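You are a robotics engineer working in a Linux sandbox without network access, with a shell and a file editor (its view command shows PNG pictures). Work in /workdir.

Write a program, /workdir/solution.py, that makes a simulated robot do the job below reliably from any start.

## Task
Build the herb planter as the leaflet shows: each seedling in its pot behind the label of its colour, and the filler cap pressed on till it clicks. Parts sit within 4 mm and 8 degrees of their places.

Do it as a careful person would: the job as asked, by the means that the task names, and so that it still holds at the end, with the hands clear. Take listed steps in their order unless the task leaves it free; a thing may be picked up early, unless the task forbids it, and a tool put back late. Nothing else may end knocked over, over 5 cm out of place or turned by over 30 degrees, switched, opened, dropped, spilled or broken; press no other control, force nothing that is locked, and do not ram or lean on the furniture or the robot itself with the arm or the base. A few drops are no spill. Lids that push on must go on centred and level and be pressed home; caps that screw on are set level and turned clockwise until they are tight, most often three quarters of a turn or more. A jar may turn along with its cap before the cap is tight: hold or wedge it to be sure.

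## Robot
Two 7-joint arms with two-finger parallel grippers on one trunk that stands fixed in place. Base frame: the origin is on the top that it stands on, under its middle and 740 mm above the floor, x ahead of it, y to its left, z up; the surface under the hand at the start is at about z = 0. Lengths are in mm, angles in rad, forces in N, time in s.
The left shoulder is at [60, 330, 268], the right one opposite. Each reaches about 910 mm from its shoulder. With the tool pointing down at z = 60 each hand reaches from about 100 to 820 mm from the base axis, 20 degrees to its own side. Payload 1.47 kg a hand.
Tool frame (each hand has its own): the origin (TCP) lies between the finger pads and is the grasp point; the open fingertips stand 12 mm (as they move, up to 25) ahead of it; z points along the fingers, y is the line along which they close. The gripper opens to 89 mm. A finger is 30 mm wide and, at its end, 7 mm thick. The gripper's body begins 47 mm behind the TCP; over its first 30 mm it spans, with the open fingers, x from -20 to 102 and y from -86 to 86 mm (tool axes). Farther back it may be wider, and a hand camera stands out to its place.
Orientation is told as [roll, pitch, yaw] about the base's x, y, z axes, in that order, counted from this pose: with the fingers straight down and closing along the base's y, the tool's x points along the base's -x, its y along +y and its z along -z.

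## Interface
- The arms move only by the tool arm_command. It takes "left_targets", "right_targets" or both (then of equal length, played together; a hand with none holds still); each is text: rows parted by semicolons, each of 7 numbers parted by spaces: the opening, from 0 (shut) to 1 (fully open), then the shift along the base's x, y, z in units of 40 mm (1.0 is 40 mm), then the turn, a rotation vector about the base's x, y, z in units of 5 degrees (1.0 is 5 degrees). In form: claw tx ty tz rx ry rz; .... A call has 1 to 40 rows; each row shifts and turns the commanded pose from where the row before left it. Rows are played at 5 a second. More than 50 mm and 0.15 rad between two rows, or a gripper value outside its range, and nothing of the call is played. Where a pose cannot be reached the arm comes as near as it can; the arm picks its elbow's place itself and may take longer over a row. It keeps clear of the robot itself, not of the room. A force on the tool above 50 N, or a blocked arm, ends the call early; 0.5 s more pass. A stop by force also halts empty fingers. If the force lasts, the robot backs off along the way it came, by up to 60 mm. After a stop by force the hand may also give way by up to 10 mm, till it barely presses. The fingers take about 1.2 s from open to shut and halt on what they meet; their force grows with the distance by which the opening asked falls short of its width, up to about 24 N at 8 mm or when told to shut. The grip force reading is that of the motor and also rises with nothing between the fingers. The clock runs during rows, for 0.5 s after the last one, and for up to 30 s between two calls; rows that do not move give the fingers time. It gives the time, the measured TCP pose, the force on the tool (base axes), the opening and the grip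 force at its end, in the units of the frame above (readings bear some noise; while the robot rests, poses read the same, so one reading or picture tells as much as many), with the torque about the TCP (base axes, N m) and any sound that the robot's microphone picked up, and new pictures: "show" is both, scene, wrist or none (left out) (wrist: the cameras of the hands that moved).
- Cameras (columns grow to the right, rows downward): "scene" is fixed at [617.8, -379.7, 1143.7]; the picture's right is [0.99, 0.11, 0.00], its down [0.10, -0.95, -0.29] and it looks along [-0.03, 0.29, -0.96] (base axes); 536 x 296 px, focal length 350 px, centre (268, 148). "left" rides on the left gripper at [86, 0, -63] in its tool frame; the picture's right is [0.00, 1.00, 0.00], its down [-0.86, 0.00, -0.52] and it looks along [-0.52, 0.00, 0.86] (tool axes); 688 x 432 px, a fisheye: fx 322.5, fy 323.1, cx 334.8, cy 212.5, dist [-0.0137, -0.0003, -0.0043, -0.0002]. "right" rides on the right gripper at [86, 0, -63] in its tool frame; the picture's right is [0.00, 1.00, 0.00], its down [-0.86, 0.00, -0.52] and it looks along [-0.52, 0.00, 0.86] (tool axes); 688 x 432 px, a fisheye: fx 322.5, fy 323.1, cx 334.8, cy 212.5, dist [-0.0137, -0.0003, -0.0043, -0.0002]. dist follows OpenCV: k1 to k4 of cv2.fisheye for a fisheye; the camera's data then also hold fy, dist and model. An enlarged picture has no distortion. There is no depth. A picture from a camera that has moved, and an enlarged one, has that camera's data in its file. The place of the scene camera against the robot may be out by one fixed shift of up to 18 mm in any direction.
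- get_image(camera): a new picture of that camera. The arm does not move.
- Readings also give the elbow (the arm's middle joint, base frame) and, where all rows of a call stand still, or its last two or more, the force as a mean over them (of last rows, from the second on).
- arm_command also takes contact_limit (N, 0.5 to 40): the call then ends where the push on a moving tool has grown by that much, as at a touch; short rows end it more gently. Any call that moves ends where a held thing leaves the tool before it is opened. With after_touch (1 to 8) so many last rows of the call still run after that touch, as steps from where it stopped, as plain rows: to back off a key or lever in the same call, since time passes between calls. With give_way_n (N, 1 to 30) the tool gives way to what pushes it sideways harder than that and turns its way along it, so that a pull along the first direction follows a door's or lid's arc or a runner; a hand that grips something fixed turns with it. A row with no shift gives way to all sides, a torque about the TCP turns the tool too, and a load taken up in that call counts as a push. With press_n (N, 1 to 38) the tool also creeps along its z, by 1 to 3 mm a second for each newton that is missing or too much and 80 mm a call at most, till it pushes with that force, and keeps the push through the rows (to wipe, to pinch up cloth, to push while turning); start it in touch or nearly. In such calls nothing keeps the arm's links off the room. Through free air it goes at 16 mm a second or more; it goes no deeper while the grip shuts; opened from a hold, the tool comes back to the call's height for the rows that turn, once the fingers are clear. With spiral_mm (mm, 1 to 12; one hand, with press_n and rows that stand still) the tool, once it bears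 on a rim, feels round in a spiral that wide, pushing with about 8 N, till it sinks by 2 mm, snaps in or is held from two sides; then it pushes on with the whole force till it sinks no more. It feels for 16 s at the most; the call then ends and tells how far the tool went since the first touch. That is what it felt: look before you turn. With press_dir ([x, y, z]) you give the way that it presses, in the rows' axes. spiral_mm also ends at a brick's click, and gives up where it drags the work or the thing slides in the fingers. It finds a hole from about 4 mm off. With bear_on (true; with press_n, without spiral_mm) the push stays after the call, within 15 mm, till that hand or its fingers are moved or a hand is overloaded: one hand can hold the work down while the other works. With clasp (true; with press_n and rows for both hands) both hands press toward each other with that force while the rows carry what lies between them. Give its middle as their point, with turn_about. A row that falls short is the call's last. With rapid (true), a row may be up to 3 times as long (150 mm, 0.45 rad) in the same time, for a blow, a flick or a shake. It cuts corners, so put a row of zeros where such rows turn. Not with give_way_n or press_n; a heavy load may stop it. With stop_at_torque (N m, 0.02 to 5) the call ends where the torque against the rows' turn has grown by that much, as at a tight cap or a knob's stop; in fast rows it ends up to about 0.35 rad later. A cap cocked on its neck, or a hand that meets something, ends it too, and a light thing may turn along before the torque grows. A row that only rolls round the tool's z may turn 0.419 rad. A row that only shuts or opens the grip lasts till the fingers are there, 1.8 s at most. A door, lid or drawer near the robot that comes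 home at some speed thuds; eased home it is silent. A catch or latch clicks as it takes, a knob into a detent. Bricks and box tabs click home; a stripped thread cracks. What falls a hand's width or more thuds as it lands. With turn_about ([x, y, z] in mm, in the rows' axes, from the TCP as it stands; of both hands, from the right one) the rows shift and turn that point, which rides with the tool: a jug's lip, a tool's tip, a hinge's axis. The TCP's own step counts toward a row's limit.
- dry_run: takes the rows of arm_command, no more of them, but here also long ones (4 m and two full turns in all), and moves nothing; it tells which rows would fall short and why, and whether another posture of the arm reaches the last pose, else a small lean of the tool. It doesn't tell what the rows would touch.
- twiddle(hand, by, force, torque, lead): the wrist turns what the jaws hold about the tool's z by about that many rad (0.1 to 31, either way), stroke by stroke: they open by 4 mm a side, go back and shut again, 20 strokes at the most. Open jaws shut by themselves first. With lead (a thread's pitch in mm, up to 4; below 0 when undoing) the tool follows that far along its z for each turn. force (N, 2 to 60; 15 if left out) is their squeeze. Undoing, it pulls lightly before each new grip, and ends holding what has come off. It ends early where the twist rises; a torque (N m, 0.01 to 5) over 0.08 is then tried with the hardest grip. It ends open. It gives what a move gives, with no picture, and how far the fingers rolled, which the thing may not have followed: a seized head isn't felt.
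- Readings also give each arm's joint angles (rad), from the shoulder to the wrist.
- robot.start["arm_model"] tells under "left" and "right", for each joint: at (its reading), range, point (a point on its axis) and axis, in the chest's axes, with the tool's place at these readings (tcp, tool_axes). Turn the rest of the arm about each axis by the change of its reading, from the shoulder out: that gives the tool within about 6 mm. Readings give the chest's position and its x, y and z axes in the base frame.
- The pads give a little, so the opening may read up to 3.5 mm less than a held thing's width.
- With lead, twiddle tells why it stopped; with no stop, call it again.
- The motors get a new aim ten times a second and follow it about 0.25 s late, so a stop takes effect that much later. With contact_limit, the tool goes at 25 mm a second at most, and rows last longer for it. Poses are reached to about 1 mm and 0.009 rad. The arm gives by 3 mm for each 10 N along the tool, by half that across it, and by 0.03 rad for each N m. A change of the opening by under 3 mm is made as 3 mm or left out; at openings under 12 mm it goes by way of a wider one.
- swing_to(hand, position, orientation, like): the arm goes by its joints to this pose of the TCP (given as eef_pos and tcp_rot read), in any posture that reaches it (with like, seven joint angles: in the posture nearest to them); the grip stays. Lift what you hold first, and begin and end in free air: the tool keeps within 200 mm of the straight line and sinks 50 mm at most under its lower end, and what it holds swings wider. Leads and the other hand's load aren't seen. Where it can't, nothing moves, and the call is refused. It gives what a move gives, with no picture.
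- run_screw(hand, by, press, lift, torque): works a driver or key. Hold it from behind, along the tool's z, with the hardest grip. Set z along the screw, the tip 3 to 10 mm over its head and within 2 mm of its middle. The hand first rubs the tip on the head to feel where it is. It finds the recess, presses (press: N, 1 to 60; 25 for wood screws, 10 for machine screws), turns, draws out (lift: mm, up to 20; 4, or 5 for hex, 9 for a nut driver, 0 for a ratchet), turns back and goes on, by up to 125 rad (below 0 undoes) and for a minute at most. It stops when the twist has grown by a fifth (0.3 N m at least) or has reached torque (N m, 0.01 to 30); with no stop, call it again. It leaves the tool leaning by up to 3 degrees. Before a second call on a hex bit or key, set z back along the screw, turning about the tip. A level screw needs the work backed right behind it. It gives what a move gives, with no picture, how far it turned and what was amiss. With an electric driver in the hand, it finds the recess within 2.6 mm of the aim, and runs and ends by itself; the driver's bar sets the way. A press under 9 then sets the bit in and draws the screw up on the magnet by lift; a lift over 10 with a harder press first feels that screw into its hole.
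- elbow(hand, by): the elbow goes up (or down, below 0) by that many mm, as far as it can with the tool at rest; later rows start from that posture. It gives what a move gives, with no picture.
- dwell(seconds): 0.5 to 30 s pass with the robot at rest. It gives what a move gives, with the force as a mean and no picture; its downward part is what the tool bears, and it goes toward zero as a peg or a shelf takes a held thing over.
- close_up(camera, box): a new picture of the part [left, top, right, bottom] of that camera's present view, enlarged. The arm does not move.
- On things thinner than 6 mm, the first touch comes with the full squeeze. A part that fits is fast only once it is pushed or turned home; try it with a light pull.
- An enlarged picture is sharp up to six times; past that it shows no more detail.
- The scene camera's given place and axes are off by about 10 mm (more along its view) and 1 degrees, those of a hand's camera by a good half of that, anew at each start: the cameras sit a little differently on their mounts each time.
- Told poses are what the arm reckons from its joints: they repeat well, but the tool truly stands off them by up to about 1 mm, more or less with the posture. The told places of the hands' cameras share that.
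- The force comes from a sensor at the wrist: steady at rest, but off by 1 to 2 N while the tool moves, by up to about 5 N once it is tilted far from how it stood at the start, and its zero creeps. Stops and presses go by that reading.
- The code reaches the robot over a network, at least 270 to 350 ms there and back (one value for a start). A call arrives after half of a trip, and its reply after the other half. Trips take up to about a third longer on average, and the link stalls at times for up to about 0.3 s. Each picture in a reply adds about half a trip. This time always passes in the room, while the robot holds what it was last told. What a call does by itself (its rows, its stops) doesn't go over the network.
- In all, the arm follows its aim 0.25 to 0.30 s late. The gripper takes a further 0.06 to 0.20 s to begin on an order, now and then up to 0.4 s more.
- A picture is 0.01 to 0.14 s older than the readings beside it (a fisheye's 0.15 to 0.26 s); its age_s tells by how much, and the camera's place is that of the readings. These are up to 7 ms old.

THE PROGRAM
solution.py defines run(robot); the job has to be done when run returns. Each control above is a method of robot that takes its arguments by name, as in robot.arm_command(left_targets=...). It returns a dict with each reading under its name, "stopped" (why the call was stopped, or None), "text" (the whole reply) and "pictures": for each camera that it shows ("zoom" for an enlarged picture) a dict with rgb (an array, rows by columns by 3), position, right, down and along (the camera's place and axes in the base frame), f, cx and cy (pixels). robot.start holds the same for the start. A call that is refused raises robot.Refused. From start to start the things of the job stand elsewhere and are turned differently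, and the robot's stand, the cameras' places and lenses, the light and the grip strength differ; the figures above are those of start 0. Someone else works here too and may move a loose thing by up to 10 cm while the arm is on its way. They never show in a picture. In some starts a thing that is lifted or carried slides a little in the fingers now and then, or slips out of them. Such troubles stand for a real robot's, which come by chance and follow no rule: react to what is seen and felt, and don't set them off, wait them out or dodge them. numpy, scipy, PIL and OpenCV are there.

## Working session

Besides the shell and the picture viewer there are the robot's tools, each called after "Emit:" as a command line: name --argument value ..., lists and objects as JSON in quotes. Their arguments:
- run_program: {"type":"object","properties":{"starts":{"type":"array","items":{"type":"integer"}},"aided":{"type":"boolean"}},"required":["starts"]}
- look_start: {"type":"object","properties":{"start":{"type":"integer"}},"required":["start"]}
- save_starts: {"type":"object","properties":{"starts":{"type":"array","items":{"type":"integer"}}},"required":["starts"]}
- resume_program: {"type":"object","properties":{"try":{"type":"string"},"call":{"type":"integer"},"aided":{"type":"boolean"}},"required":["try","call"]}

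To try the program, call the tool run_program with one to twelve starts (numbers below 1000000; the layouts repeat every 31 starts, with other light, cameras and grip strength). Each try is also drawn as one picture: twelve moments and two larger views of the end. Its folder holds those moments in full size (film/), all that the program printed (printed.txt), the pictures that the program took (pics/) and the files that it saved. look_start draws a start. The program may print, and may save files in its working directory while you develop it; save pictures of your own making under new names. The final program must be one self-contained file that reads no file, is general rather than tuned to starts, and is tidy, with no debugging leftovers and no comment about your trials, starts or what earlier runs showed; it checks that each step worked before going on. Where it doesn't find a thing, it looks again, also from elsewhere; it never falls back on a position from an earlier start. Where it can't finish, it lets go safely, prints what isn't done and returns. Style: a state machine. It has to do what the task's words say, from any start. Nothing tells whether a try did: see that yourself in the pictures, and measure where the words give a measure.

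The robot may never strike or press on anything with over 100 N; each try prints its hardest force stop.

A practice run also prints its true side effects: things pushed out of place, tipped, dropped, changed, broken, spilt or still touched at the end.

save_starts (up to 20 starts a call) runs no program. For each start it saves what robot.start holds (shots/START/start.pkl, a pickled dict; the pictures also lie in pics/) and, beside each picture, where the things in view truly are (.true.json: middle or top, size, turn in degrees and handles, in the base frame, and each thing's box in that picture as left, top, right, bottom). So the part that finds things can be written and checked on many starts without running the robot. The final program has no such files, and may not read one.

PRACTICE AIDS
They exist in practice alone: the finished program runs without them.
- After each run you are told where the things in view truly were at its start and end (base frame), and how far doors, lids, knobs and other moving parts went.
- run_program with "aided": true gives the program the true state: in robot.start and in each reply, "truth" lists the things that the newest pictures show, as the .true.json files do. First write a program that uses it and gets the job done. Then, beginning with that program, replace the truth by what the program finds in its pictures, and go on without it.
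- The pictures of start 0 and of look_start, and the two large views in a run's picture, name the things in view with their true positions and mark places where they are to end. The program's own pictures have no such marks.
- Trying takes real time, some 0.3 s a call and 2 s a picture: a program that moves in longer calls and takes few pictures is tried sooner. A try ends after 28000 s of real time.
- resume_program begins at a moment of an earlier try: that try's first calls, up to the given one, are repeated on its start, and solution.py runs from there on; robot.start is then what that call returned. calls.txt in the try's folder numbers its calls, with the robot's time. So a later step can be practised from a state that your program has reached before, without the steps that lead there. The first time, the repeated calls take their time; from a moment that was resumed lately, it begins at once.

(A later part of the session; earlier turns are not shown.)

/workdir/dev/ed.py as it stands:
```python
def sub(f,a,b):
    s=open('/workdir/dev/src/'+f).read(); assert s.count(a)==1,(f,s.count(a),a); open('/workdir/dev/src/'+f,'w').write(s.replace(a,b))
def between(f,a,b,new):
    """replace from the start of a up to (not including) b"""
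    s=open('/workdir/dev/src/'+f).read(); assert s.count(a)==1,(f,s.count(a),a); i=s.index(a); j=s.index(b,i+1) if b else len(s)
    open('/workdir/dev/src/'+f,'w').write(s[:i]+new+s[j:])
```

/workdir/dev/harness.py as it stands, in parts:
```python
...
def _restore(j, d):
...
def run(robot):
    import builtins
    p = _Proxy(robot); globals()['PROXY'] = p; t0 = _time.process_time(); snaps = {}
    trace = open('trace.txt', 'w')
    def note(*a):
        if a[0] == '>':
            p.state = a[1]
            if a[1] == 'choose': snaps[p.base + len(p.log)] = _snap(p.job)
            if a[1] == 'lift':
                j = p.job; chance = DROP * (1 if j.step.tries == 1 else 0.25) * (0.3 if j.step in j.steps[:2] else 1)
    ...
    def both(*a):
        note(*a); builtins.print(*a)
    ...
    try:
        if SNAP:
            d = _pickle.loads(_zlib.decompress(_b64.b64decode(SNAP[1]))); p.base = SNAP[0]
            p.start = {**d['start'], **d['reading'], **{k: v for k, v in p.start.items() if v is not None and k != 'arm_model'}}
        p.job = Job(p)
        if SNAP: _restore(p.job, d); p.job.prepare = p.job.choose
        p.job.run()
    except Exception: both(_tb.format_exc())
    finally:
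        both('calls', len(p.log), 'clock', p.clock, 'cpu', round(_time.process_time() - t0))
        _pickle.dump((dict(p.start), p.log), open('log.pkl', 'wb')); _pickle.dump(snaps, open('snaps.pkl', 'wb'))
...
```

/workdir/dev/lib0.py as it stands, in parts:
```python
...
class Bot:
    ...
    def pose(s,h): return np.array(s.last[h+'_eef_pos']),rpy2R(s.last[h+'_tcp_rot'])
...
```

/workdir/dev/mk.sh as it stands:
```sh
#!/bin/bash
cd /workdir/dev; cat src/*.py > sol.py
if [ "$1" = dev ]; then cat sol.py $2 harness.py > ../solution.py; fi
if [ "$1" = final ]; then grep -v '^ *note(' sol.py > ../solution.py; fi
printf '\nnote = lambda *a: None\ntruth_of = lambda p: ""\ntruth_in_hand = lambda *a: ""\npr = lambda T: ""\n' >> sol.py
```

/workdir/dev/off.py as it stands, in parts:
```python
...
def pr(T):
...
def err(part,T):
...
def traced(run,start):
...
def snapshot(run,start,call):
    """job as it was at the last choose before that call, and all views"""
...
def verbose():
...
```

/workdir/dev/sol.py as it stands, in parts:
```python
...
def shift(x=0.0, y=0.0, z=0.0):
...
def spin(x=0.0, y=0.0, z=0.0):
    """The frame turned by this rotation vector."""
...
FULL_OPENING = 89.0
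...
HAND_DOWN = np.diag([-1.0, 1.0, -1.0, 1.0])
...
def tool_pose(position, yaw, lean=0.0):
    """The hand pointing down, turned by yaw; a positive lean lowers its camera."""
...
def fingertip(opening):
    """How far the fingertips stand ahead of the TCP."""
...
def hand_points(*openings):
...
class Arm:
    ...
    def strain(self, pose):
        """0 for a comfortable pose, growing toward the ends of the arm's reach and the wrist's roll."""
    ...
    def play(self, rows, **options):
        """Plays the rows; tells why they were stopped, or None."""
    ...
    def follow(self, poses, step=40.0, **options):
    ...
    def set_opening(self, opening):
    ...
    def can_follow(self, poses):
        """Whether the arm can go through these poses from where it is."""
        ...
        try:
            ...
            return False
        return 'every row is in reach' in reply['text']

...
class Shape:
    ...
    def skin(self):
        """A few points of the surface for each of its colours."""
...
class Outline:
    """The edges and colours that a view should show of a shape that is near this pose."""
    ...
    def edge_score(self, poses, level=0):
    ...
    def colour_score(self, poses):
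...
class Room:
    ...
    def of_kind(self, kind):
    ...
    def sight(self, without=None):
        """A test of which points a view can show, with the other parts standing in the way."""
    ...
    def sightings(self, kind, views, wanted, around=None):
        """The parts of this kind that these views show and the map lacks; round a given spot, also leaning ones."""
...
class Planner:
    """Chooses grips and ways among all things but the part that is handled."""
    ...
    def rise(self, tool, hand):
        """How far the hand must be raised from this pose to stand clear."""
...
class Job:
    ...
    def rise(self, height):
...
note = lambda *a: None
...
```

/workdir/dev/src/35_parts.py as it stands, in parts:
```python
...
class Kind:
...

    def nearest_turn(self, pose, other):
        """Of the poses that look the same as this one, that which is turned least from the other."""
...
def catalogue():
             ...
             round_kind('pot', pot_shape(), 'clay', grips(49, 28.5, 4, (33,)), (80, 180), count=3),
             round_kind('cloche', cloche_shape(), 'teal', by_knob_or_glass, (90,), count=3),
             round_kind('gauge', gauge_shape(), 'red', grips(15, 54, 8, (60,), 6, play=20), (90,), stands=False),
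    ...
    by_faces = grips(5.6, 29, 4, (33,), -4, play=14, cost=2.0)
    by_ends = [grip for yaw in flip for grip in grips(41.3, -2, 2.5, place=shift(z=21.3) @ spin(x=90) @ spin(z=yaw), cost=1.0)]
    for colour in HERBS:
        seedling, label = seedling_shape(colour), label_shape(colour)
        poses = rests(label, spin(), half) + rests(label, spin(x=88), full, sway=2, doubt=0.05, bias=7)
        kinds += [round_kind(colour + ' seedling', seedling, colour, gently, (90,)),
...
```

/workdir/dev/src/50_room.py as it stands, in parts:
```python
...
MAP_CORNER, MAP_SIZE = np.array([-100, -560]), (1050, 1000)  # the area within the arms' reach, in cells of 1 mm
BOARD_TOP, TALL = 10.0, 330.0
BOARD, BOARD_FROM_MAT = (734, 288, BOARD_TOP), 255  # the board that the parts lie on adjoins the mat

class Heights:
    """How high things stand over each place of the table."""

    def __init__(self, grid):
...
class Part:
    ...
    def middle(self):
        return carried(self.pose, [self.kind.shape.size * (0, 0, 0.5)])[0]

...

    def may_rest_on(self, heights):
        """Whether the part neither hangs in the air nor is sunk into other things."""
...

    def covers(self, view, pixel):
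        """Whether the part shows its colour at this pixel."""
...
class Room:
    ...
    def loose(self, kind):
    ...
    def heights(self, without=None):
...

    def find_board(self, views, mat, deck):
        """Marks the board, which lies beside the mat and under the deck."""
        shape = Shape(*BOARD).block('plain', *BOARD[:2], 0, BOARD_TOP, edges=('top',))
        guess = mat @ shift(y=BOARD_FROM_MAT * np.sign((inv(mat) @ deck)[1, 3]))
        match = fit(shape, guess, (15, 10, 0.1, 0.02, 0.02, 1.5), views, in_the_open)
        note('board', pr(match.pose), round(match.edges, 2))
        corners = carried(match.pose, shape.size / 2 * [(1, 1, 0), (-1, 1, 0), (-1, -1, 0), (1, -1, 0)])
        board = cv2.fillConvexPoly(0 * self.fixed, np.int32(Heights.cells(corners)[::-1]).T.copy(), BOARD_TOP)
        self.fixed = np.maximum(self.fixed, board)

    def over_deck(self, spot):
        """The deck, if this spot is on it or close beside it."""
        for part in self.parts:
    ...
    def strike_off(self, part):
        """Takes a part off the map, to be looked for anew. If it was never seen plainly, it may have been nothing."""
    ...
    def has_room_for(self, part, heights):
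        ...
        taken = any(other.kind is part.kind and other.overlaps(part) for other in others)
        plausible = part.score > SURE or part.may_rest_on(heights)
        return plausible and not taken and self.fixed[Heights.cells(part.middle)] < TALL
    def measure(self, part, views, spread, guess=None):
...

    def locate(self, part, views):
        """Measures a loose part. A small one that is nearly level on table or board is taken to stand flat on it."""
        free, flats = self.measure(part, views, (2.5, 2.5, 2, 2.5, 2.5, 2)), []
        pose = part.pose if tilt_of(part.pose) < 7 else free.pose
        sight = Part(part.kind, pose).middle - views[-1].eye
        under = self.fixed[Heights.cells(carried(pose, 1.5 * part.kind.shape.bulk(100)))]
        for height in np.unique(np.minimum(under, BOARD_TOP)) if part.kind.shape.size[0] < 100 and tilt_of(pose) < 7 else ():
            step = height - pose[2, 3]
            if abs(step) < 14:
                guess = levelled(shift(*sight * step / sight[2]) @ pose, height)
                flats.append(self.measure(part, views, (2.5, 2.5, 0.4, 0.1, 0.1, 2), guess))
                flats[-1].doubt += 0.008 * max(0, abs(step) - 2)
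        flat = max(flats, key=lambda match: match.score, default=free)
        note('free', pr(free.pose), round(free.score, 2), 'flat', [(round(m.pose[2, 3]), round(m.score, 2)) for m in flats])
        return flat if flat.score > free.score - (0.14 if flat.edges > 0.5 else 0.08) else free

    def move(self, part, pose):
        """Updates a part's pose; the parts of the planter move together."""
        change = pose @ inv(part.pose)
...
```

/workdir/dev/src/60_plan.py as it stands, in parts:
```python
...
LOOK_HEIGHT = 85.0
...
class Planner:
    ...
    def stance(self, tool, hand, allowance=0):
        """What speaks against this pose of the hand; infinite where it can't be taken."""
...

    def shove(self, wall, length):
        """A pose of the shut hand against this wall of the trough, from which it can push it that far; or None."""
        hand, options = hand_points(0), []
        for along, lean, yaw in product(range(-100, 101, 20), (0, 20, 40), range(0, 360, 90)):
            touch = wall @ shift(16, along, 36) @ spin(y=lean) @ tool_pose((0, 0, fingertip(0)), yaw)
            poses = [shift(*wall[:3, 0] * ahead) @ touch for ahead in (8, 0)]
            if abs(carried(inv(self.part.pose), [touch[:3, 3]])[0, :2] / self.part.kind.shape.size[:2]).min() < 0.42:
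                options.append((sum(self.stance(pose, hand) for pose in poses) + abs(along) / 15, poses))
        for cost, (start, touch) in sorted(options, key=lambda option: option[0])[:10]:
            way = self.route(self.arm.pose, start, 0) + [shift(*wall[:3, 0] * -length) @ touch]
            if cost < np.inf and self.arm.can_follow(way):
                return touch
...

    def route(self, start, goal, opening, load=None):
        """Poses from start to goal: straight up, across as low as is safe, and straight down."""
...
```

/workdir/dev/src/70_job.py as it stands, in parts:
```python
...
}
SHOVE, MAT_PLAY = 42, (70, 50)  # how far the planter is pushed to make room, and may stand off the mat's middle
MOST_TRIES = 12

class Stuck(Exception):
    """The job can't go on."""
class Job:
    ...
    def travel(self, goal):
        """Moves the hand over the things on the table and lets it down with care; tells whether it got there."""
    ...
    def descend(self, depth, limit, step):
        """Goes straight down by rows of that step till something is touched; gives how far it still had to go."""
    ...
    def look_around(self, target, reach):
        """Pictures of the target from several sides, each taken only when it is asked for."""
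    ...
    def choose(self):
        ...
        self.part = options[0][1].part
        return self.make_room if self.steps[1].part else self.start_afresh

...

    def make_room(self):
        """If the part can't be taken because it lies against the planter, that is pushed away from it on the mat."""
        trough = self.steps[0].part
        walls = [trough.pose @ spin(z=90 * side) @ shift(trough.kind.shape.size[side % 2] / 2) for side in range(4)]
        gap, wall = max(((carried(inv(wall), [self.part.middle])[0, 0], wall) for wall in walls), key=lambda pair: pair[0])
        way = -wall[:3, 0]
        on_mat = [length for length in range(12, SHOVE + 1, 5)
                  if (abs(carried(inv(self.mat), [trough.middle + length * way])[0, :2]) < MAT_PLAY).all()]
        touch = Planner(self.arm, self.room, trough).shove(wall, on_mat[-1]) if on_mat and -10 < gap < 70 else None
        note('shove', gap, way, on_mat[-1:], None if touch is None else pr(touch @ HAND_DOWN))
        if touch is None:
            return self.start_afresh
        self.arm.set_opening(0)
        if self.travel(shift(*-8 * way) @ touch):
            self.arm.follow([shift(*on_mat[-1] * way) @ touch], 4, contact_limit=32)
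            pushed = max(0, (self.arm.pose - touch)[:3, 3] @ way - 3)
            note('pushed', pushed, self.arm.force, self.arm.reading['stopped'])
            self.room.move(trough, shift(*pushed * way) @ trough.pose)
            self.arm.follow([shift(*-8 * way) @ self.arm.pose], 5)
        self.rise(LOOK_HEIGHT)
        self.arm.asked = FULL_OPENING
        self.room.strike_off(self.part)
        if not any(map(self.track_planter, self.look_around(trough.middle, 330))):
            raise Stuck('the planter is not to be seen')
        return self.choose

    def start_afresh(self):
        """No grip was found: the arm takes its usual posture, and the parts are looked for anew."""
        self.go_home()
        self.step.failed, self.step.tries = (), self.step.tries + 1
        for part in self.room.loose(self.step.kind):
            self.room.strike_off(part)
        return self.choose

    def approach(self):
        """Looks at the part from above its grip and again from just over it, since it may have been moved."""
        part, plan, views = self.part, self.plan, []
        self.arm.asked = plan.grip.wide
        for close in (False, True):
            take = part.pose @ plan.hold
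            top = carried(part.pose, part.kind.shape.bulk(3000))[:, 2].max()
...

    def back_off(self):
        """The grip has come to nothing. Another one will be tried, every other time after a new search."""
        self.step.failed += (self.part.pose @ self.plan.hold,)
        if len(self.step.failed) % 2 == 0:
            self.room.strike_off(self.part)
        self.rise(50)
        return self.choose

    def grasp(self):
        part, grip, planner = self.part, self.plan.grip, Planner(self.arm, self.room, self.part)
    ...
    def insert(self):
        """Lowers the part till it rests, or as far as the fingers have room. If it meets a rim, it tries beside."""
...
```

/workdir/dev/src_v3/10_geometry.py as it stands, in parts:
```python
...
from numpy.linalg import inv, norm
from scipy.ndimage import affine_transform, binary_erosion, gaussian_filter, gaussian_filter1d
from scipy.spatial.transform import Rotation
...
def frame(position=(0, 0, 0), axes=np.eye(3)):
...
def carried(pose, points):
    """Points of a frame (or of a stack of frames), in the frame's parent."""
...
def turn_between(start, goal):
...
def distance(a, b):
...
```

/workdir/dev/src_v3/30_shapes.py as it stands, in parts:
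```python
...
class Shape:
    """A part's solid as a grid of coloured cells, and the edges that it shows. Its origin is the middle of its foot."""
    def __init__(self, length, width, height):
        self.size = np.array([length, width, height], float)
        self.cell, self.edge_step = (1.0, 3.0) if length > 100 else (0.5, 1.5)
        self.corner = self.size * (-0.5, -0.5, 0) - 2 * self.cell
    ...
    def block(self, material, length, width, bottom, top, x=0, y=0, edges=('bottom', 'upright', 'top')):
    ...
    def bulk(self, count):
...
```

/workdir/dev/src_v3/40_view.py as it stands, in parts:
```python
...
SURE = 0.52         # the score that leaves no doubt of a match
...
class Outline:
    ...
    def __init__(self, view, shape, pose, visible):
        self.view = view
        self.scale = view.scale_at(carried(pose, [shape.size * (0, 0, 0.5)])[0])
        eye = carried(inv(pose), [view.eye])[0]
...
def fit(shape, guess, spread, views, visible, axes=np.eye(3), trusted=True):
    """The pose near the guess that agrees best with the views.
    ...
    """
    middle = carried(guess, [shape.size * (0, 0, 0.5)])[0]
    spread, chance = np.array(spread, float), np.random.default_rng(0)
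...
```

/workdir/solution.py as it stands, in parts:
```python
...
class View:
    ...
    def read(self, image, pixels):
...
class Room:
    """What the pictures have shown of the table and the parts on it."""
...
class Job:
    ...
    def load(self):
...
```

View /tmp/m1.png

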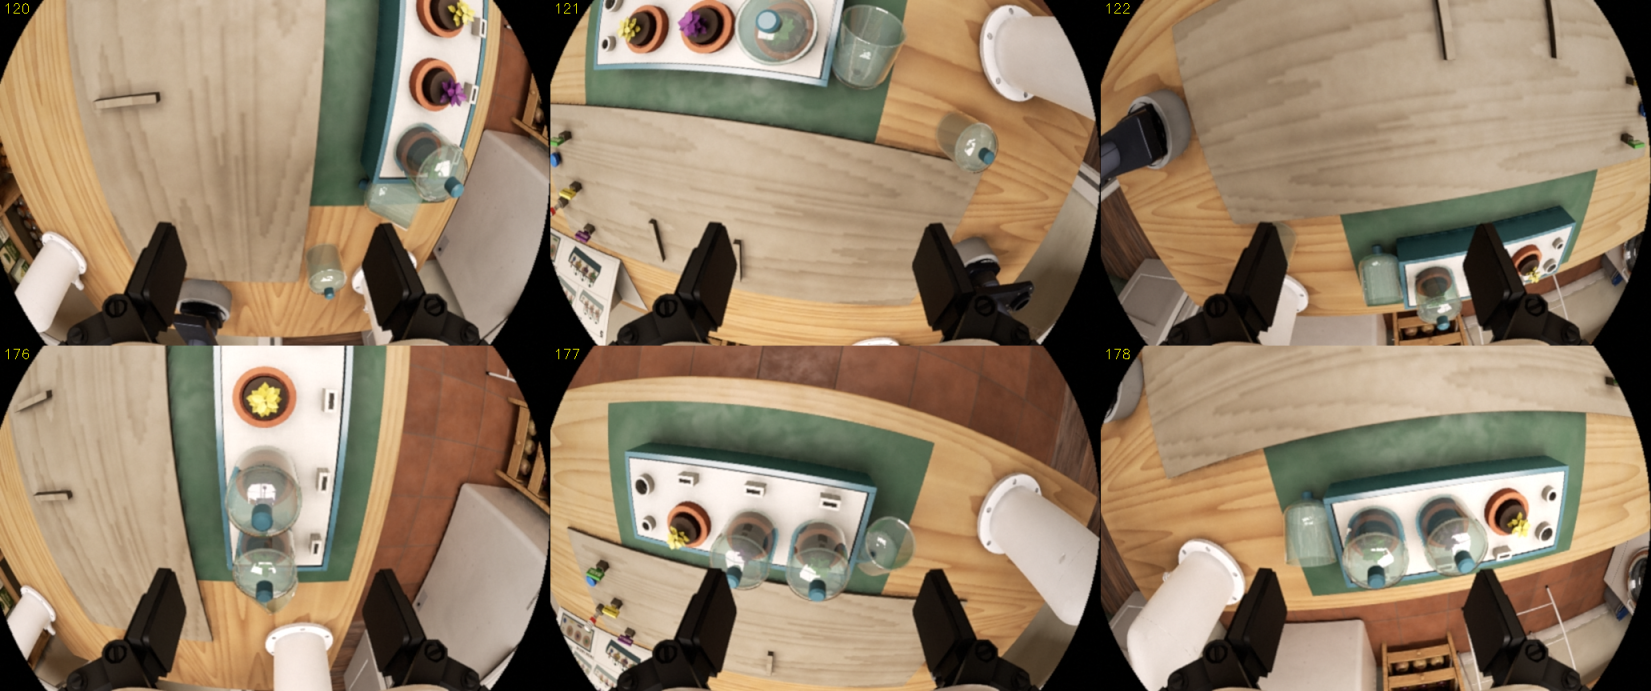

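```bash
cd /workdir/dev; cat > t23.py <<'EOF'
from off import *
verbose()
class R:
    def dry_run(s,**k): return {'text':'every row is in reach'}
    Refused=Exception
j,V=snapshot(18,8,476); j.arm.robot=R(); K=j.kinds
tr=j.steps[0].part
print([(p.kind.name,pr(p.pose)) for p in j.room.of_kind(K['cloche'])], pr(tr.pose))
P=Planner(j.arm,j.room,tr)
wall=max([tr.pose@spin(z=a)@shift(136) for a in (0,180)],key=lambda w:-w[0,3]); hand=hand_points(0)
for along in (-40,-20,20,40):
  for lean in (0,20,40):
    out=[]
    for yaw in range(0,360,90):
        touch = wall @ shift(16, along, 36) @ spin(y=lean) @ tool_pose((0, 0, fingertip(0)), yaw)
        out.append((round(j.arm.strain(touch),1),round(P.rise(touch,hand))))
    print(along,lean,touch[:3,3],out)
j,V=snapshot(18,8,570)
j.room.parts=[p for p in j.room.parts if p.placed or p.kind.name!='cloche']
f=j.room.sightings(K['cloche'],V[176:179],1,np.array([328,-275,0.]))
for p in f:
    for v in V[176:179]:
        o=Outline(v,p.kind.shape,p.pose,j.room.sight()); print(o.share,len(o.points),o.edge_score(p.pose),o.colour_score(p.pose),o.skin.keys())
EOF
python3 t23.py
```

```text
[('cloche', '(401.6 -267.1 48.5) r(-0.0 -0.2 -0.0)'), ('cloche', '(332.3 -268.1 49.4) r(-0.1 -0.1 -0.0)'), ('cloche', '(261.4 -287.9 60.1) r(179.3 45.5 -90.0)')] (425.0 -281.8 0.8) r(-0.2 -0.0 -0.2)
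-40 0 [ 273.11 -241.09   61.21] [(np.float64(2.0), 27), (np.float64(2.0), 35), (np.float64(3.2), 27), (np.float64(2.3), 35)]
-40 20 [ 264.7  -241.06   59.73] [(inf, 32), (inf, 37), (inf, 32), (inf, 37)]
-40 40 [ 257.3  -241.05   55.45] [(inf, 165), (inf, 174), (inf, 165), (inf, 174)]
-20 0 [ 273.05 -261.09   61.28] [(np.float64(2.2), 44), (np.float64(2.3), 44), (np.float64(3.6), 44), (np.float64(2.5), 44)]
-20 20 [ 264.63 -261.06   59.79] [(inf, 50), (inf, 46), (inf, 50), (inf, 46)]
-20 40 [ 257.23 -261.05   55.52] [(inf, 177), (inf, 197), (inf, 262), (inf, 197)]
20 0 [ 272.91 -301.09   61.4 ] [(np.float64(2.5), 22), (np.float64(2.6), 29), (inf, 20), (np.float64(2.7), 29)]
20 20 [ 264.5  -301.06   59.92] [(inf, 43), (inf, 43), (inf, 43), (inf, 43)]
20 40 [ 257.1  -301.05   55.64] [(inf, 177), (inf, 197), (inf, 262), (inf, 197)]
40 0 [ 272.85 -321.09   61.46] [(np.float64(2.6), 22), (np.float64(2.7), 8), (inf, 0), (np.float64(2.7), 8)]
40 20 [ 264.43 -321.06   59.98] [(inf, 43), (inf, 43), (inf, 43), (inf, 43)]
40 40 [ 257.04 -321.05   55.7 ] [(inf, 177), (inf, 197), (inf, 262), (inf, 197)]
patch cloche [ 295. -266.   64.] 0.57
patch cloche [ 292. -278.   58.] 0.52
patch cloche [ 295. -329.   55.] 0.45
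patch cloche [ 292. -254.   55.] 0.43
search cloche 1 3 [(array([ 400., -264.,   43.]), 0, np.float64(0.68))]
0.08609271523178808 26 0.3789408602816685 0.45 dict_keys([])
0.08881578947368421 27 0.7374532278105954 0.45 dict_keys([])
0.2129032258064516 66 0.8753201050219468 0.45 dict_keys([])
```

```bash
cd /workdir/dev; cat > /tmp/e3.py <<'EOF'
import sys; sys.path.insert(0,'/workdir/dev')
from ed import *
sub('10_geometry.py','binary_erosion, gaussian_filter,','binary_erosion, distance_transform_edt, gaussian_filter,')
sub('30_shapes.py','''        self.cell, self.edge_step =''','''        self.middle = self.size * (0, 0, 0.5)
        self.cell, self.edge_step =''')
sub('35_parts.py','''    def nearest_turn(''','''    def settled(self, pose):
        """The pose nearest to this one in which the part rests on the table, with its middle over the same spot."""
        ups = [((pose @ spin(z=turn))[:3, :3] @ row[:3], row[3])
               for row in np.unique([rest.pose[2] for rest in self.rests], axis=0) for turn in self.turns]
        up, height = max(ups, key=lambda pair: pair[0][2])
        turned = frame(axes=Rotation.align_vectors([(0, 0, 1)], [up])[0].as_matrix() @ pose[:3, :3])
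        return shift(*(carried(pose - turned, self.shape.middle))[0, :2], height) @ turned

    def nearest_turn(''')
sub('35_parts.py',"by_knob_or_glass, (90,), count=3)","by_knob_or_glass, (90, 134), count=3)")
sub('35_parts.py',"spin(x=88)","spin(x=90)")
sub('40_view.py',"carried(pose, [shape.size * (0, 0, 0.5)])[0]","carried(pose, shape.middle)[0]")
sub('40_view.py',"carried(guess, [shape.size * (0, 0, 0.5)])[0]","carried(guess, shape.middle)[0]")
sub('50_room.py',"carried(self.pose, [self.kind.shape.size * (0, 0, 0.5)])[0]","carried(self.pose, self.kind.shape.middle)[0]")
between('50_room.py','    def may_rest_on','    def covers','''    def may_rest_on(self, heights, most_sunk=0.2, play=(-7, 30)):
        """Whether the part neither hangs in the air nor is sunk into other things."""
        gaps = heights.gaps(carried(self.pose, self.kind.shape.bulk(300)))
        return gaps.min() < play[1] and (gaps < play[0]).mean() < most_sunk

''')
sub('50_room.py',"plausible = part.score > SURE or part.may_rest_on(heights)","plausible = part.may_rest_on(heights, 0.5 if part.score > SURE else 0.2)")
between('50_room.py','    def locate','    def move','''    def locate(self, part, views):
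        """Measures a loose part. A small one that seems to rest on table or board is taken to rest just so."""
        free, flats, kind = self.measure(part, views, (2.5, 2.5, 2, 2.5, 2.5, 2)), [], part.kind
        ground = Heights(np.minimum(self.fixed, BOARD_TOP))
        near = [pose for pose in (part.pose, free.pose)
                if kind.shape.size[0] < 100 and norm(turn_between(pose, kind.settled(pose))) < 8]
        for pose, height in product(near[:1], (0, BOARD_TOP)):
            flat, middle = Part(kind, shift(z=height) @ kind.settled(pose)), Part(kind, pose).middle
            sight, step = middle - views[-1].eye, flat.middle[2] - middle[2]
            flat.pose = shift(*sight[:2] * step / sight[2]) @ flat.pose
            if abs(step) < 14 and flat.may_rest_on(ground, 0.04, (-3, 3)):
                flats.append(self.measure(flat, views, (2.5, 2.5, 0.4, 0.1, 0.1, 2), without=part))
                flats[-1].doubt += 0.008 * max(0, abs(step) - 2)
        flat = max(flats, key=lambda match: match.score, default=free)
        note('free', pr(free.pose), round(free.score, 2), 'flat', [(round(m.pose[2, 3]), round(m.score, 2)) for m in flats])
        return flat if flat.score > free.score - (0.14 if flat.edges > 0.5 else 0.08) else free

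''')
sub('50_room.py',"self.measure(flat, views, (2.5, 2.5, 0.4, 0.1, 0.1, 2), without=part)","self.measure(part, views, (2.5, 2.5, 0.4, 0.1, 0.1, 2), flat.pose)")
between('50_room.py','    def find_board','    def over_deck','''    def find_board(self, views, mat, deck):
        """Marks the board, which lies beside the mat and under the deck, and the table's edge on the mat's other side."""
        shape = Shape(*BOARD).block('plain', *BOARD[:2], 0, BOARD_TOP, edges=('top',))
        side = np.sign((inv(mat) @ deck)[1, 3])
        match = fit(shape, mat @ shift(y=side * BOARD_FROM_MAT), (15, 10, 0.1, 0.02, 0.02, 1.5), views, in_the_open)
        note('board', pr(match.pose), round(match.edges, 2))
        cells = np.moveaxis(np.indices((*MAP_SIZE, 1)), 0, -1)[:, :, 0] + (*MAP_CORNER, 0)
        on_board = (abs(carried(inv(match.pose), cells)) < shape.size / 2).all(axis=2)
        self.fixed[on_board] = np.maximum(self.fixed[on_board], BOARD_TOP)
        self.fixed[(-side * carried(inv(mat), cells)[..., 1] > EDGE_FROM_MAT) & (self.fixed == 0)] = OFF_TABLE

''')
between('50_room.py','BOARD_TOP, TALL','\n\nclass Heights','''OFF_TABLE, BOARD_TOP, TALL = -50.0, 10.0, 330.0
BOARD = (734, 288, BOARD_TOP)
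BOARD_FROM_MAT, EDGE_FROM_MAT = 255, 122  # from the mat's middle to that of the board, and to the table's edge
''')
sub('60_plan.py','''    def route(self''','''    def drag(self, length):
        """Two poses of the shut hand, between which its fingertips draw the part by its top into the open; or None."""
        points, hand = carried(self.part.pose, self.part.kind.shape.bulk(1500)), hand_points(0)
        level = (self.heights.grid >= 0) & (self.heights.grid < points[:, 2].min() + 4)
        space = distance_transform_edt(level) - distance_transform_edt(~level)
        tops, options = points[points[:, 2] > points[:, 2].max() - 1.5], []
        for bearing in range(0, 360, 30):
            way = spin(z=bearing)[:3, 0] * length
            gain = np.mean([space[Heights.cells(points + share * way)].min() for share in (0.25, 0.5, 1, 1)])
            top = tops[norm(tops - points.mean(axis=0) - way / 6, axis=1).argmin()]
            for yaw, lean in product(range(0, 360, 30), (0, 20, -20, 40, -40)) if gain > 0 else ():
                touch = tool_pose(top, yaw, lean) @ shift(16 * np.sign(lean), 0, -fingertip(0))
                poses = [touch, shift(*way) @ touch]
                options.append((sum(self.stance(pose, hand, 1) for pose in poses) - 0.6 * gain, poses))
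        return self.first_stroke(options)

    def first_stroke(self, options):
        """Of these costs and strokes of the shut hand, the cheapest stroke that the arm can make; or None."""
        for cost, (start, end) in sorted(options, key=lambda option: option[0])[:12]:
            if cost < np.inf and self.arm.can_follow(self.route(self.arm.pose, start, 0) + [end]):
                return start, end
        return None

    def route(self''')
between('60_plan.py','    def shove','    def drag','''    def shove(self, wall, length):
        """Two poses of the shut hand, between which it pushes the trough that far by this wall; or None."""
        hand, options, outward = hand_points(0), [], wall[:3, 0]
        for along, lean, yaw in product(range(-100, 101, 20), (0, 20, 40), range(0, 360, 90)):
            touch = wall @ shift(16, along, 36) @ spin(y=lean) @ tool_pose((0, 0, fingertip(0)), yaw)
            start, end = shift(*8 * outward) @ touch, shift(*-length * outward) @ touch
            if abs(carried(inv(self.part.pose), touch[:3, 3])[0, :2] / self.part.kind.shape.size[:2]).min() < 0.42:
                options.append((self.stance(start, hand) + self.stance(touch, hand) + abs(along) / 15, (start, end)))
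        return self.first_stroke(options)

''')
between('70_job.py','    def make_room','    def start_afresh','''    def make_room(self):
        """If the part can't be taken because it lies against the planter, that is pushed away from it on the mat."""
        trough = self.steps[0].part
        walls = [trough.pose @ spin(z=90 * side) @ shift(trough.kind.shape.size[side % 2] / 2) for side in range(4)]
        gap, wall = max(((carried(inv(wall), self.part.middle)[0, 0], wall) for wall in walls), key=lambda pair: pair[0])
        way = -wall[:3, 0]
        on_mat = [length for length in range(22, SHOVE + 1, 5)
                  if (abs(carried(inv(self.mat), trough.middle + length * way)[0, :2]) < MAT_PLAY).all()]
        stroke = Planner(self.arm, self.room, trough).shove(wall, on_mat[-1]) if on_mat and -10 < gap < 70 else None
        note('shove', gap, way, on_mat[-1:], stroke and pr(stroke[0] @ HAND_DOWN))
        if stroke is None:
            return self.draw_clear
        self.arm.set_opening(0)
        if self.travel(stroke[0]):
            self.arm.follow(stroke[1:], 4, contact_limit=32)
            pushed = max(0, distance(self.arm.pose, stroke[0]) - 11)
            note('pushed', pushed, self.arm.force, self.arm.reading['stopped'])
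            self.room.move(trough, shift(*pushed * way) @ trough.pose)
            self.arm.follow([shift(*-8 * way) @ self.arm.pose], 5)
        self.rise(LOOK_HEIGHT)
        self.arm.asked = FULL_OPENING
        self.room.strike_off(self.part)
        if not any(map(self.track_planter, self.look_around(trough.middle, 330))):
            raise Stuck('the planter is not to be seen')
        return self.choose

    def draw_clear(self):
        """A part that lies too near other things to be taken is drawn away from them under the fingertips."""
        stroke = Planner(self.arm, self.room, self.part).drag(SHOVE)
        note('drag', self.part.middle, stroke and (pr(stroke[0] @ HAND_DOWN), (stroke[1] - stroke[0])[:2, 3]))
        if stroke is None:
            return self.start_afresh
        self.arm.set_opening(0)
        if self.travel(shift(z=8) @ stroke[0]) and self.descend(14, 2.5, 1.5) > 0.7:
            end = shift(*(stroke[1] - stroke[0])[:3, 3]) @ self.arm.pose
            self.arm.follow([self.arm.pose, end], 3, press_n=4, press_dir=[0, 0, -1])
            note('dragged', self.arm.pose[:3, 3] - end[:3, 3], self.arm.force, self.arm.reading['stopped'])
        self.rise(LOOK_HEIGHT)
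        self.room.strike_off(self.part)
        return self.choose

''')
sub('70_job.py',"return self.make_room if self.steps[1].part else self.start_afresh","return self.make_room")
sub('70_job.py','''        trough = self.steps[0].part
        walls =''','''        trough = self.steps[0].part
        if trough is None:
            return self.start_afresh
        walls =''')
between('70_job.py','    def back_off','    def grasp','''    def back_off(self):
        """The grip has come to nothing. By turns: another grip is tried, a new search is made, or room."""
        self.step.failed += (self.part.pose @ self.plan.hold,)
        self.rise(50)
        if len(self.step.failed) % 3 == 2:
            self.room.strike_off(self.part)
        return self.choose if len(self.step.failed) % 3 else self.make_room

''')
sub('70_job.py',"MOST_TRIES = 12","MOST_TRIES = 16")
sub('70_job.py',"# how far the planter is pushed to make room, and may stand off the mat's middle","# how far things are pushed to make room, and the planter may be off the mat's middle")
EOF
python3 /tmp/e3.py; ./mk.sh; cat > t24.py <<'EOF'
from off import *
verbose()
# locate on recorded approach views
for run,start,call,name,idx in eval(sys.argv[1]):
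    j,V=snapshot(run,start,call)
    if run<18: j.room.find_board(V[:11],j.mat,shift(430,41))
    p=j.room.loose(j.kinds[name])[0]; print('---',run,start,pr(p.pose))
    for ii in ([idx],[idx+1],[idx,idx+1]):
        m=j.room.locate(p,[V[i] for i in ii]); p.pose=m.pose; e,t=err(p,V[idx].truth); print('   ',pr(m.pose),'E%.2f C%.2f'%(m.edges,m.colours),e,t['tilt'],t['yaw'])
EOF
python3 t24.py "[(18,10,555,'green label',171),(18,12,556,'purple label',173),(18,13,578,'purple label',170),(18,10,533,'green label',164),(17,7,653,'purple label',197),(17,0,401,'purple seedling',119)]" | sed 's/np.float64//g'
```

```text
--- 18 10 (214.0 -4.7 13.5) r(91.4 -0.1 30.1)
free (214.0 -4.6 10.6) r(93.6 0.1 30.1) 0.63 flat [(12, (0.68))]
    (214.0 -4.7 12.5) r(90.0 0.0 30.1) E0.74 C0.53 [-0.44  1.17 -0.52] 90 30.0
free (214.0 -4.7 11.7) r(94.3 -0.2 30.1) 0.61 flat [(12, (0.57))]
    (214.0 -4.7 12.2) r(90.0 0.0 29.9) E0.64 C0.43 [-0.49  1.09 -0.85] 90 30.0
free (214.0 -4.7 11.9) r(95.5 0.1 30.1) 0.62 flat [(12, (0.6))]
    (214.0 -4.7 11.9) r(90.0 0.0 30.0) E0.68 C0.49 [-0.48  1.11 -1.1 ] 90 30.0
--- 18 12 (629.7 -14.5 13.0) r(90.0 0.2 -1.2)
free (629.1 -15.2 10.0) r(90.4 1.3 -0.4) 0.68 flat [(13, (0.67))]
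    (629.1 -15.1 12.5) r(90.0 -0.0 -0.1) E0.68 C0.65 [ 1.1  -0.13 -0.46] 90 -2.0
free (629.5 -15.3 11.9) r(96.0 0.8 -1.6) 0.62 flat [(13, (0.62))]
    (629.6 -15.5 12.7) r(90.0 0.0 -1.8) E0.70 C0.46 [ 0.92 -0.49 -0.32] 90 -2.0
free (629.4 -15.3 11.4) r(95.9 0.8 -1.6) 0.64 flat [(12, (0.65))]
    (629.5 -15.3 12.0) r(90.0 0.0 -1.7) E0.70 C0.58 [ 0.85 -0.33 -0.99] 90 -2.0
--- 18 13 (596.1 -86.3 12.9) r(88.8 0.4 -79.9)
free (595.5 -86.6 8.8) r(90.6 1.0 -79.4) 0.52 flat [(13, (0.57))]
    (595.4 -86.4 12.5) r(90.0 -0.0 -78.2) E0.66 C0.40 [-1.12 -0.73 -0.48] 90 -80.0
free (596.1 -86.9 9.5) r(92.8 -0.5 -79.8) 0.64 flat [(13, (0.66))]
    (596.3 -86.9 12.9) r(90.0 0.0 -80.7) E0.76 C0.45 [-0.4  -0.33 -0.09] 90 -80.0
free (596.0 -86.9 9.4) r(93.0 -0.6 -79.8) 0.61 flat [(12, (0.62))]
    (595.9 -86.8 12.0) r(90.0 -0.0 -79.6) E0.71 C0.47 [-0.71 -0.61 -1.04] 90 -80.0
--- 18 10 (619.7 -171.4 3.3) r(90.3 -0.3 -41.3)
free (619.6 -172.0 2.8) r(90.2 -0.1 -41.6) 0.68 flat [(3, (0.68)), (12, (0.4))]
    (619.7 -172.0 2.7) r(90.0 -0.0 -41.6) E0.62 C0.81 [-0.25  0.32 -0.25] 90 -41.0
free (619.8 -171.8 2.0) r(88.8 -0.0 -41.4) 0.62 flat [(3, (0.59)), (13, (0.25))]
    (620.0 -171.6 2.8) r(90.0 -0.0 -41.4) E0.55 C0.69 [ 0.06  0.68 -0.22] 90 -41.0
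free (619.5 -172.2 1.8) r(88.9 -0.0 -41.5) 0.65 flat [(2, (0.62)), (12, (0.22))]
    (619.6 -172.1 2.5) r(90.0 -0.0 -41.5) E0.57 C0.75 [-0.33  0.22 -0.52] 90 -41.0
board (429.4 -23.8 -0.2) r(0.0 0.0 -0.1) 0.54
--- 17 7 (548.0 -163.0 10.9) r(99.3 -0.4 43.2)
free (548.2 -164.0 7.4) r(99.3 0.2 43.0) 0.6 flat []
    (548.2 -164.0 7.4) r(99.3 0.2 43.0) E0.68 C0.46 [-0.64 -0.19 -5.01] 106 -137.0
free (548.6 -163.9 8.9) r(101.3 1.4 42.9) 0.65 flat []
    (548.6 -163.9 8.9) r(101.3 1.4 42.9) E0.77 C0.39 [-0.5  -0.06 -4.21] 106 -137.0
free (548.5 -164.0 8.7) r(101.8 1.8 43.1) 0.63 flat []
    (548.5 -164.0 8.7) r(101.8 1.8 43.1) E0.72 C0.42 [-0.57 -0.07 -4.57] 106 -137.0
board (429.4 -24.1 0.2) r(-0.0 0.0 0.1) 0.56
--- 17 0 (437.3 -186.5 16.4) r(-0.1 89.9 176.4)
free (437.5 -185.6 19.0) r(179.3 88.8 -3.3) 0.69 flat [(16, (0.65))]
    (437.3 -186.0 16.0) r(-180.0 90.0 -3.1) E0.66 C0.64 [-0.65 -0.16  0.03] 90 87.0
free (437.2 -186.0 19.0) r(179.8 88.0 -3.1) 0.7 flat [(16, (0.63))]
    (437.1 -186.3 16.3) r(180.0 90.0 -3.3) E0.65 C0.62 [-0.88 -0.35  0.33] 90 87.0
free (437.3 -185.9 18.9) r(179.6 88.5 -3.2) 0.67 flat [(16, (0.63))]
    (437.2 -186.2 16.5) r(-180.0 90.0 -3.2) E0.66 C0.64 [-0.79 -0.29  0.48] 90 87.0
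```

```bash
cd /workdir/dev; cat > /tmp/e4.py <<'EOF'
import sys; sys.path.insert(0,'/workdir/dev')
from ed import *
between('50_room.py','    def locate','    def move','''    def locate(self, part, views):
        """Measures a loose part. A small one that seems to rest on table or board is taken to rest just so."""
        free, flats, kind = self.measure(part, views, (2.5, 2.5, 2, 2.5, 2.5, 2)), [], part.kind
        ground, sight = Heights(np.minimum(self.fixed, BOARD_TOP)), part.middle - views[-1].eye
        near = [pose for pose in (part.pose, free.pose)
                if kind.shape.size[0] < 100 and norm(turn_between(pose, kind.settled(pose))) < 8]
        for pose, height in product(near[:1], (0, BOARD_TOP)):
            flat = shift(z=height) @ kind.settled(pose)
            step = carried(flat - pose, kind.shape.middle)[0, 2]
            flat = shift(*sight[:2] * step / sight[2]) @ flat
            if abs(step) < 14 and Part(kind, flat).may_rest_on(ground, 0.04, (-3, 3)):
                flats.append(self.measure(part, views, (2.5, 2.5, 0.4, 0.1, 0.1, 2), flat))
                flats[-1].doubt += 0.008 * max(0, abs(step) - 2)
        sunk = -np.percentile(ground.gaps(carried(free.pose, kind.shape.bulk(300))), 3)
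        free.pose = shift(*sight * np.clip(sunk, 0, 5) / sight[2]) @ free.pose
        flat = max(flats, key=lambda match: match.score, default=free)
        note('free', pr(free.pose), round(free.score, 2), 'flat', [(round(m.pose[2, 3]), round(m.score, 2)) for m in flats])
        return flat if flat.score > free.score - (0.14 if flat.edges > 0.5 else 0.08) else free

''')
EOF
python3 /tmp/e4.py; ./mk.sh; python3 t24.py "[(17,7,653,'purple label',197)]" | sed 's/np.float64//g'; cat > t23.py <<'EOF'
from off import *
verbose()
class R:
    def dry_run(s,**k): return {'text':'every row is in reach'}
    Refused=Exception
j,V=snapshot(18,8,390); K=j.kinds
for i in (120,123,129): j.room.sightings(K['cloche'],V[i:i+3],1,np.array([273,-121,0.]))
j,V=snapshot(18,8,570)
j.room.parts=[p for p in j.room.parts if p.placed or p.kind.name!='cloche']
for i in (148,176): f=j.room.sightings(K['cloche'],V[i:i+3],1,np.array([261,-259,0.]))
for run,start,call in [(18,8,476),(17,0,401),(17,7,653),(16,0,474),(16,7,201)]:
    j,V=snapshot(run,start,call); j.arm.robot=R(); j.room.find_board(V[:11],j.mat,shift(430,41))
    p=j.room.loose(j.step.kind)[0]; t0=time.time(); s=Planner(j.arm,j.room,p).drag(42)
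    print(p.kind.name,p.middle,s and (pr(s[0]@HAND_DOWN),(s[1]-s[0])[:2,3]),round(time.time()-t0,1))
EOF
python3 t23.py | grep -v "^patch\|^board"| sed 's/np.float64//g'; python3 t9.py "[(18,8),(18,9),(18,12),(18,13),(15,14),(10,11),(17,7)]"
```

```text
board (429.4 -23.8 -0.2) r(0.0 0.0 -0.1) 0.54
--- 17 7 (548.0 -163.0 10.9) r(99.3 -0.4 43.2)
free (548.6 -164.4 10.4) r(99.3 0.2 43.0) 0.6 flat []
    (548.6 -164.4 10.4) r(99.3 0.2 43.0) E0.68 C0.46 [-0.29 -0.59 -2.02] 106 -137.0
free (548.9 -164.3 10.9) r(101.4 1.1 42.8) 0.64 flat []
    (548.9 -164.3 10.9) r(101.4 1.1 42.8) E0.75 C0.40 [-0.19 -0.46 -2.26] 106 -137.0
free (548.9 -164.5 11.1) r(101.8 1.7 43.1) 0.63 flat []
    (548.9 -164.5 11.1) r(101.8 1.7 43.1) E0.72 C0.42 [-0.19 -0.58 -2.17] 106 -137.0
search cloche 1 3 [(array([ 260., -259.,   31.]), 134, (0.46))]
search cloche 1 3 [(array([ 261., -261.,   30.]), 134, (0.44))]
search cloche 1 3 []
search cloche 1 3 [(array([ 260., -260.,   32.]), 135, (0.49))]
search cloche 1 3 [(array([ 262., -260.,   32.]), 134, (0.49))]
cloche [ 260.96 -259.41   32.06] ('(266.4 -248.4 96.4) r(0.0 -20.0 -120.0)', array([-42.,   0.])) 0.2
purple seedling [ 403.34 -184.44   16.47] ('(402.3 -189.6 55.8) r(0.0 0.0 -150.0)', array([-21.  , -36.37])) 0.3
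purple label [ 562.17 -178.05    7.52] ('(557.1 -167.9 35.2) r(0.0 0.0 -150.0)', array([ 21.  , -36.37])) 0.2
green label [ 394.52 -195.85    3.14] None 0.2
green seedling [ 496.   -195.05   14.84] ('(484.5 -198.5 55.1) r(0.0 0.0 180.0)', array([-42.,   0.])) 0.2
18 8 16 23s [] [('cloche', [1.0, 1.0, 4.0], 0.58, 1), ('purple label', [-0.0, 1.0, 0.0], 0.41, 0)]
18 9 16 28s [] [('green label', [-0.0, 0.0, -0.0], 0.48, 0), ('purple label', [-0.0, -0.0, -1.0], 0.43, 0)]
18 12 16 23s [] [('pot', [-8.0, 1.0, -7.0], 0.57, 1), ('cloche', [-0.0, 1.0, -0.0], 0.49, 8), ('purple label', [2.0, 0.0, -0.0], 0.44, 0)]
18 13 16 22s [] [('purple label', [-1.0, -0.0, -1.0], 0.48, 0)]
15 14 16 38s [] [('pot', [-9.0, -0.0, -8.0], 0.58, 1), ('cloche', [2.0, -3.0, -3.0], 0.33, 88), ('purple label', [0.0, -1.0, 1.0], 0.45, 0)]
10 11 16 21s [] [('pot', [-9.0, 2.0, -7.0], 0.59, 1), ('purple label', [0.0, 1.0, 0.0], 0.49, 0)]
17 7 16 27s [] [('green label', [-1.0, -0.0, -1.0], 0.47, 1), ('purple label', [0.0, -0.0, -2.0], 0.49, 0)]
```

```bash
cd /workdir/dev; cat mkresume.py; sed -n 470,480p ../runs/018_start8/calls.txt | cut -c1-150; grep -n "> choose" ../runs/018_start8/trace.txt | sed -n '17,24p'
```

```text
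# mkresume.py RUN START CALL [DROP] : builds ../solution.py to resume at the last choose at or before CALL
import pickle,sys,base64,os
run,start,call=map(int,sys.argv[1:4]); S=pickle.load(open(f'/workdir/runs/{run:03d}_start{start}/snaps.pkl','rb'))
c=max(k for k in S if k<=call)
open('/tmp/x_res.py','w').write(f"\nSNAP = ({c}, {base64.b64encode(S[c])!r})\nDROP = {sys.argv[4] if len(sys.argv)>4 else 0}\n")
os.system('/workdir/dev/mk.sh dev /tmp/x_res.py'); print('try',f'{run:03d}_start{start}','call',c)
470 909.9 s arm_command
471 910.2 s get_image
472 912.0 s arm_command
473 915.4 s arm_command
474 917.2 s arm_command
475 919.4 s arm_command
476 919.6 s get_image
477 934.6 s arm_command
478 937.8 s swing_to
479 939.8 s arm_command
480 940.2 s dry_run
347:[300  551s p92] > choose
380:[321  587s p99] > choose
393:[331  607s p101] > choose
426:[351  640s p108] > choose
459:[371  678s p115] > choose
480:[389  708s p120] > choose
513:[454  863s p141] > choose
546:[476  919s p148] > choose
```

```bash
cd /workdir/dev; cat > mkresume.py <<'EOF'
# mkresume.py RUN START CALL ["extra python"] : builds ../solution.py to resume at the last choose at or before CALL
from off import *
import base64,os
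run,start,call=map(int,sys.argv[1:4]); S=pickle.load(open(f'/workdir/runs/{run:03d}_start{start}/snaps.pkl','rb'))
c=max(k for k in S if k<=call); d=pickle.loads(zlib.decompress(S[c]))
if d['fixed'].min()>=0:
    r=Room.__new__(Room); r.fixed=d['fixed']; r.find_board(traced(run,start)[1][:11],d['mat'],shift(430,41))
open('/tmp/x_res.py','w').write(f"\nSNAP = ({c}, {base64.b64encode(zlib.compress(pickle.dumps(d)))!r})\n{sys.argv[4] if len(sys.argv)>4 else ''}\n")
os.system('/workdir/dev/mk.sh dev /tmp/x_res.py'); print('try',f'{run:03d}_start{start}','call',c)
EOF
python3 - <<'EOF'
s=open('/workdir/dev/harness.py').read()
s=s.replace("""        if SNAP: _restore(p.job, d); p.job.prepare = p.job.choose
""","""        if SNAP:
            j = p.job; _restore(j, d); j.prepare = j.choose; j.step = next((t for t in j.steps if t.part is None), None)
            if j.step: j.step.tries = 0
            if globals().get('FIRST'): j.part = j.room.loose(j.step.kind)[0]; j.prepare = getattr(j, FIRST)
            if globals().get('MORE'):
                last = j.steps[j.steps.index(j.step) + MORE - 1]; ch = j.choose
                def choose(): return j.leave if last.part else ch()
                j.choose = choose
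""")
open('/workdir/dev/harness.py','w').write(s)
EOF
python3 mkresume.py 18 8 476 "MORE=1"
```

```text
try 018_start8 call 476
```

Emit:
resume_program --try "018_start8" --call 476 --aided true

```text
start 8: the program ran to its end; ended at 920 s after 0 calls; force stops 0; side effects: none; picture: runs/019_start8/film.png
truly, at the start (base frame, mm): glazed trough middle [405.0, -156.0, 35.0], turned 45.0 degrees; planter deck middle [430.0, 41.0, 32.0], turned 0.0 degrees; clay herb pot middle [225.0, 71.0, 30.0], turned 0.0 degrees; sweet basil seedling middle [620.0, -24.0, 44.0], turned 0.0 degrees; sweet basil label middle [692.0, -119.0, 31.0], turned 0.0 degrees; herb cloche middle [103.0, 151.0, 40.0], turned -75.0 degrees; clay herb pot middle [225.0, -24.0, 30.0], turned 0.0 degrees; red perilla seedling middle [620.0, -119.0, 44.0], turned 0.0 degrees; red perilla label middle [692.0, 71.0, 31.0], turned 0.0 degrees; herb cloche middle [130.0, 49.0, 50.0], turned -100.0 degrees; clay herb pot middle [225.0, -119.0, 30.0], turned 0.0 degrees; golden marjoram seedling middle [638.0, 74.0, 44.0], turned 170.0 degrees; golden marjoram label middle [692.0, -24.0, 31.0], turned 0.0 degrees; herb cloche middle [122.0, -202.0, 40.0], turned 122.0 degrees; water gauge middle [765.0, 26.0, 48.0], turned 0.0 degrees; filler cap middle [745.0, -70.0, 20.0], turned -105.0 degrees
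truly, at the end (base frame, mm): glazed trough middle [424.0, -282.0, 25.0], turned 0.0 degrees; planter deck middle [425.0, -281.0, 52.0], turned 0.0 degrees; clay herb pot middle [331.0, -268.0, 42.0], turned 0.0 degrees; sweet basil seedling middle [331.0, -267.0, 60.0], turned 70.0 degrees; sweet basil label middle [692.0, -119.0, 31.0], turned 0.0 degrees; herb cloche middle [332.0, -268.0, 88.0], turned -74.0 degrees; clay herb pot middle [400.0, -267.0, 42.0], turned -4.0 degrees; red perilla seedling middle [401.0, -268.0, 60.0], turned 6.0 degrees; red perilla label middle [692.0, 71.0, 31.0], turned 0.0 degrees; herb cloche middle [260.0, -260.0, 32.0], turned 6.0 degrees; clay herb pot middle [471.0, -267.0, 42.0], turned 1.0 degrees; golden marjoram seedling middle [471.0, -268.0, 60.0], turned 170.0 degrees; golden marjoram label middle [692.0, -24.0, 31.0], turned 0.0 degrees; herb cloche middle [401.0, -267.0, 88.0], turned 120.0 degrees; water gauge middle [765.0, 26.0, 48.0], turned 0.0 degrees; filler cap middle [745.0, -70.0, 20.0], turned -105.0 degrees
Traceback (most recent call last):
  File "solution.py", line 1966, in run
    last = j.steps[j.steps.index(j.step) + MORE - 1]; ch = j.choose
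                   ~~~~~~~~~~~~~^^^^^^^^
  File "<string>", line 18, in __eq__
ValueError: The truth value of an array with more than one element is ambiguous. Use a.any() or a.all()

calls 0 clock 0 cpu 0
```

```bash
cd /workdir/dev; python3 -c "
from ed import *
sub('35_parts.py','@dataclass\nclass Step','@dataclass(eq=False)\nclass Step')"; python3 mkresume.py 18 8 476 "MORE=1"
```

```text
try 018_start8 call 476
```

Emit:
resume_program --try "018_start8" --call 476 --aided true

```text
start 8: the program ran to its end; ended at 4087 s after 1131 calls; force stops 0; side effects: none; picture: runs/020_start8/film.png
truly, at the start (base frame, mm): glazed trough middle [405.0, -156.0, 35.0], turned 45.0 degrees; planter deck middle [430.0, 41.0, 32.0], turned 0.0 degrees; clay herb pot middle [225.0, 71.0, 30.0], turned 0.0 degrees; sweet basil seedling middle [620.0, -24.0, 44.0], turned 0.0 degrees; sweet basil label middle [692.0, -119.0, 31.0], turned 0.0 degrees; herb cloche middle [103.0, 151.0, 40.0], turned -75.0 degrees; clay herb pot middle [225.0, -24.0, 30.0], turned 0.0 degrees; red perilla seedling middle [620.0, -119.0, 44.0], turned 0.0 degrees; red perilla label middle [692.0, 71.0, 31.0], turned 0.0 degrees; herb cloche middle [130.0, 49.0, 50.0], turned -100.0 degrees; clay herb pot middle [225.0, -119.0, 30.0], turned 0.0 degrees; golden marjoram seedling middle [638.0, 74.0, 44.0], turned 170.0 degrees; golden marjoram label middle [692.0, -24.0, 31.0], turned 0.0 degrees; herb cloche middle [122.0, -202.0, 40.0], turned 122.0 degrees; water gauge middle [765.0, 26.0, 48.0], turned 0.0 degrees; filler cap middle [745.0, -70.0, 20.0], turned -105.0 degrees
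truly, at the end (base frame, mm): glazed trough middle [424.0, -282.0, 25.0], turned 0.0 degrees; planter deck middle [425.0, -281.0, 52.0], turned 0.0 degrees; clay herb pot middle [331.0, -268.0, 42.0], turned 0.0 degrees; sweet basil seedling middle [331.0, -267.0, 60.0], turned 70.0 degrees; sweet basil label middle [692.0, -119.0, 31.0], turned 0.0 degrees; herb cloche middle [332.0, -268.0, 88.0], turned -74.0 degrees; clay herb pot middle [401.0, -267.0, 42.0], turned -4.0 degrees; red perilla seedling middle [401.0, -268.0, 60.0], turned 6.0 degrees; red perilla label middle [692.0, 71.0, 31.0], turned 0.0 degrees; herb cloche middle [470.0, -269.0, 88.0], turned 4.0 degrees; clay herb pot middle [470.0, -268.0, 42.0], turned 2.0 degrees; golden marjoram seedling middle [469.0, -269.0, 60.0], turned 172.0 degrees; golden marjoram label middle [692.0, -24.0, 31.0], turned 0.0 degrees; herb cloche middle [401.0, -267.0, 88.0], turned 120.0 degrees; water gauge middle [765.0, 26.0, 48.0], turned 0.0 degrees; filler cap middle [745.0, -70.0, 20.0], turned -105.0 degrees
Not done: green label, purple label, yellow label, gauge, cap, the cap's click
calls 1131 clock 4086.9 cpu 1003
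```

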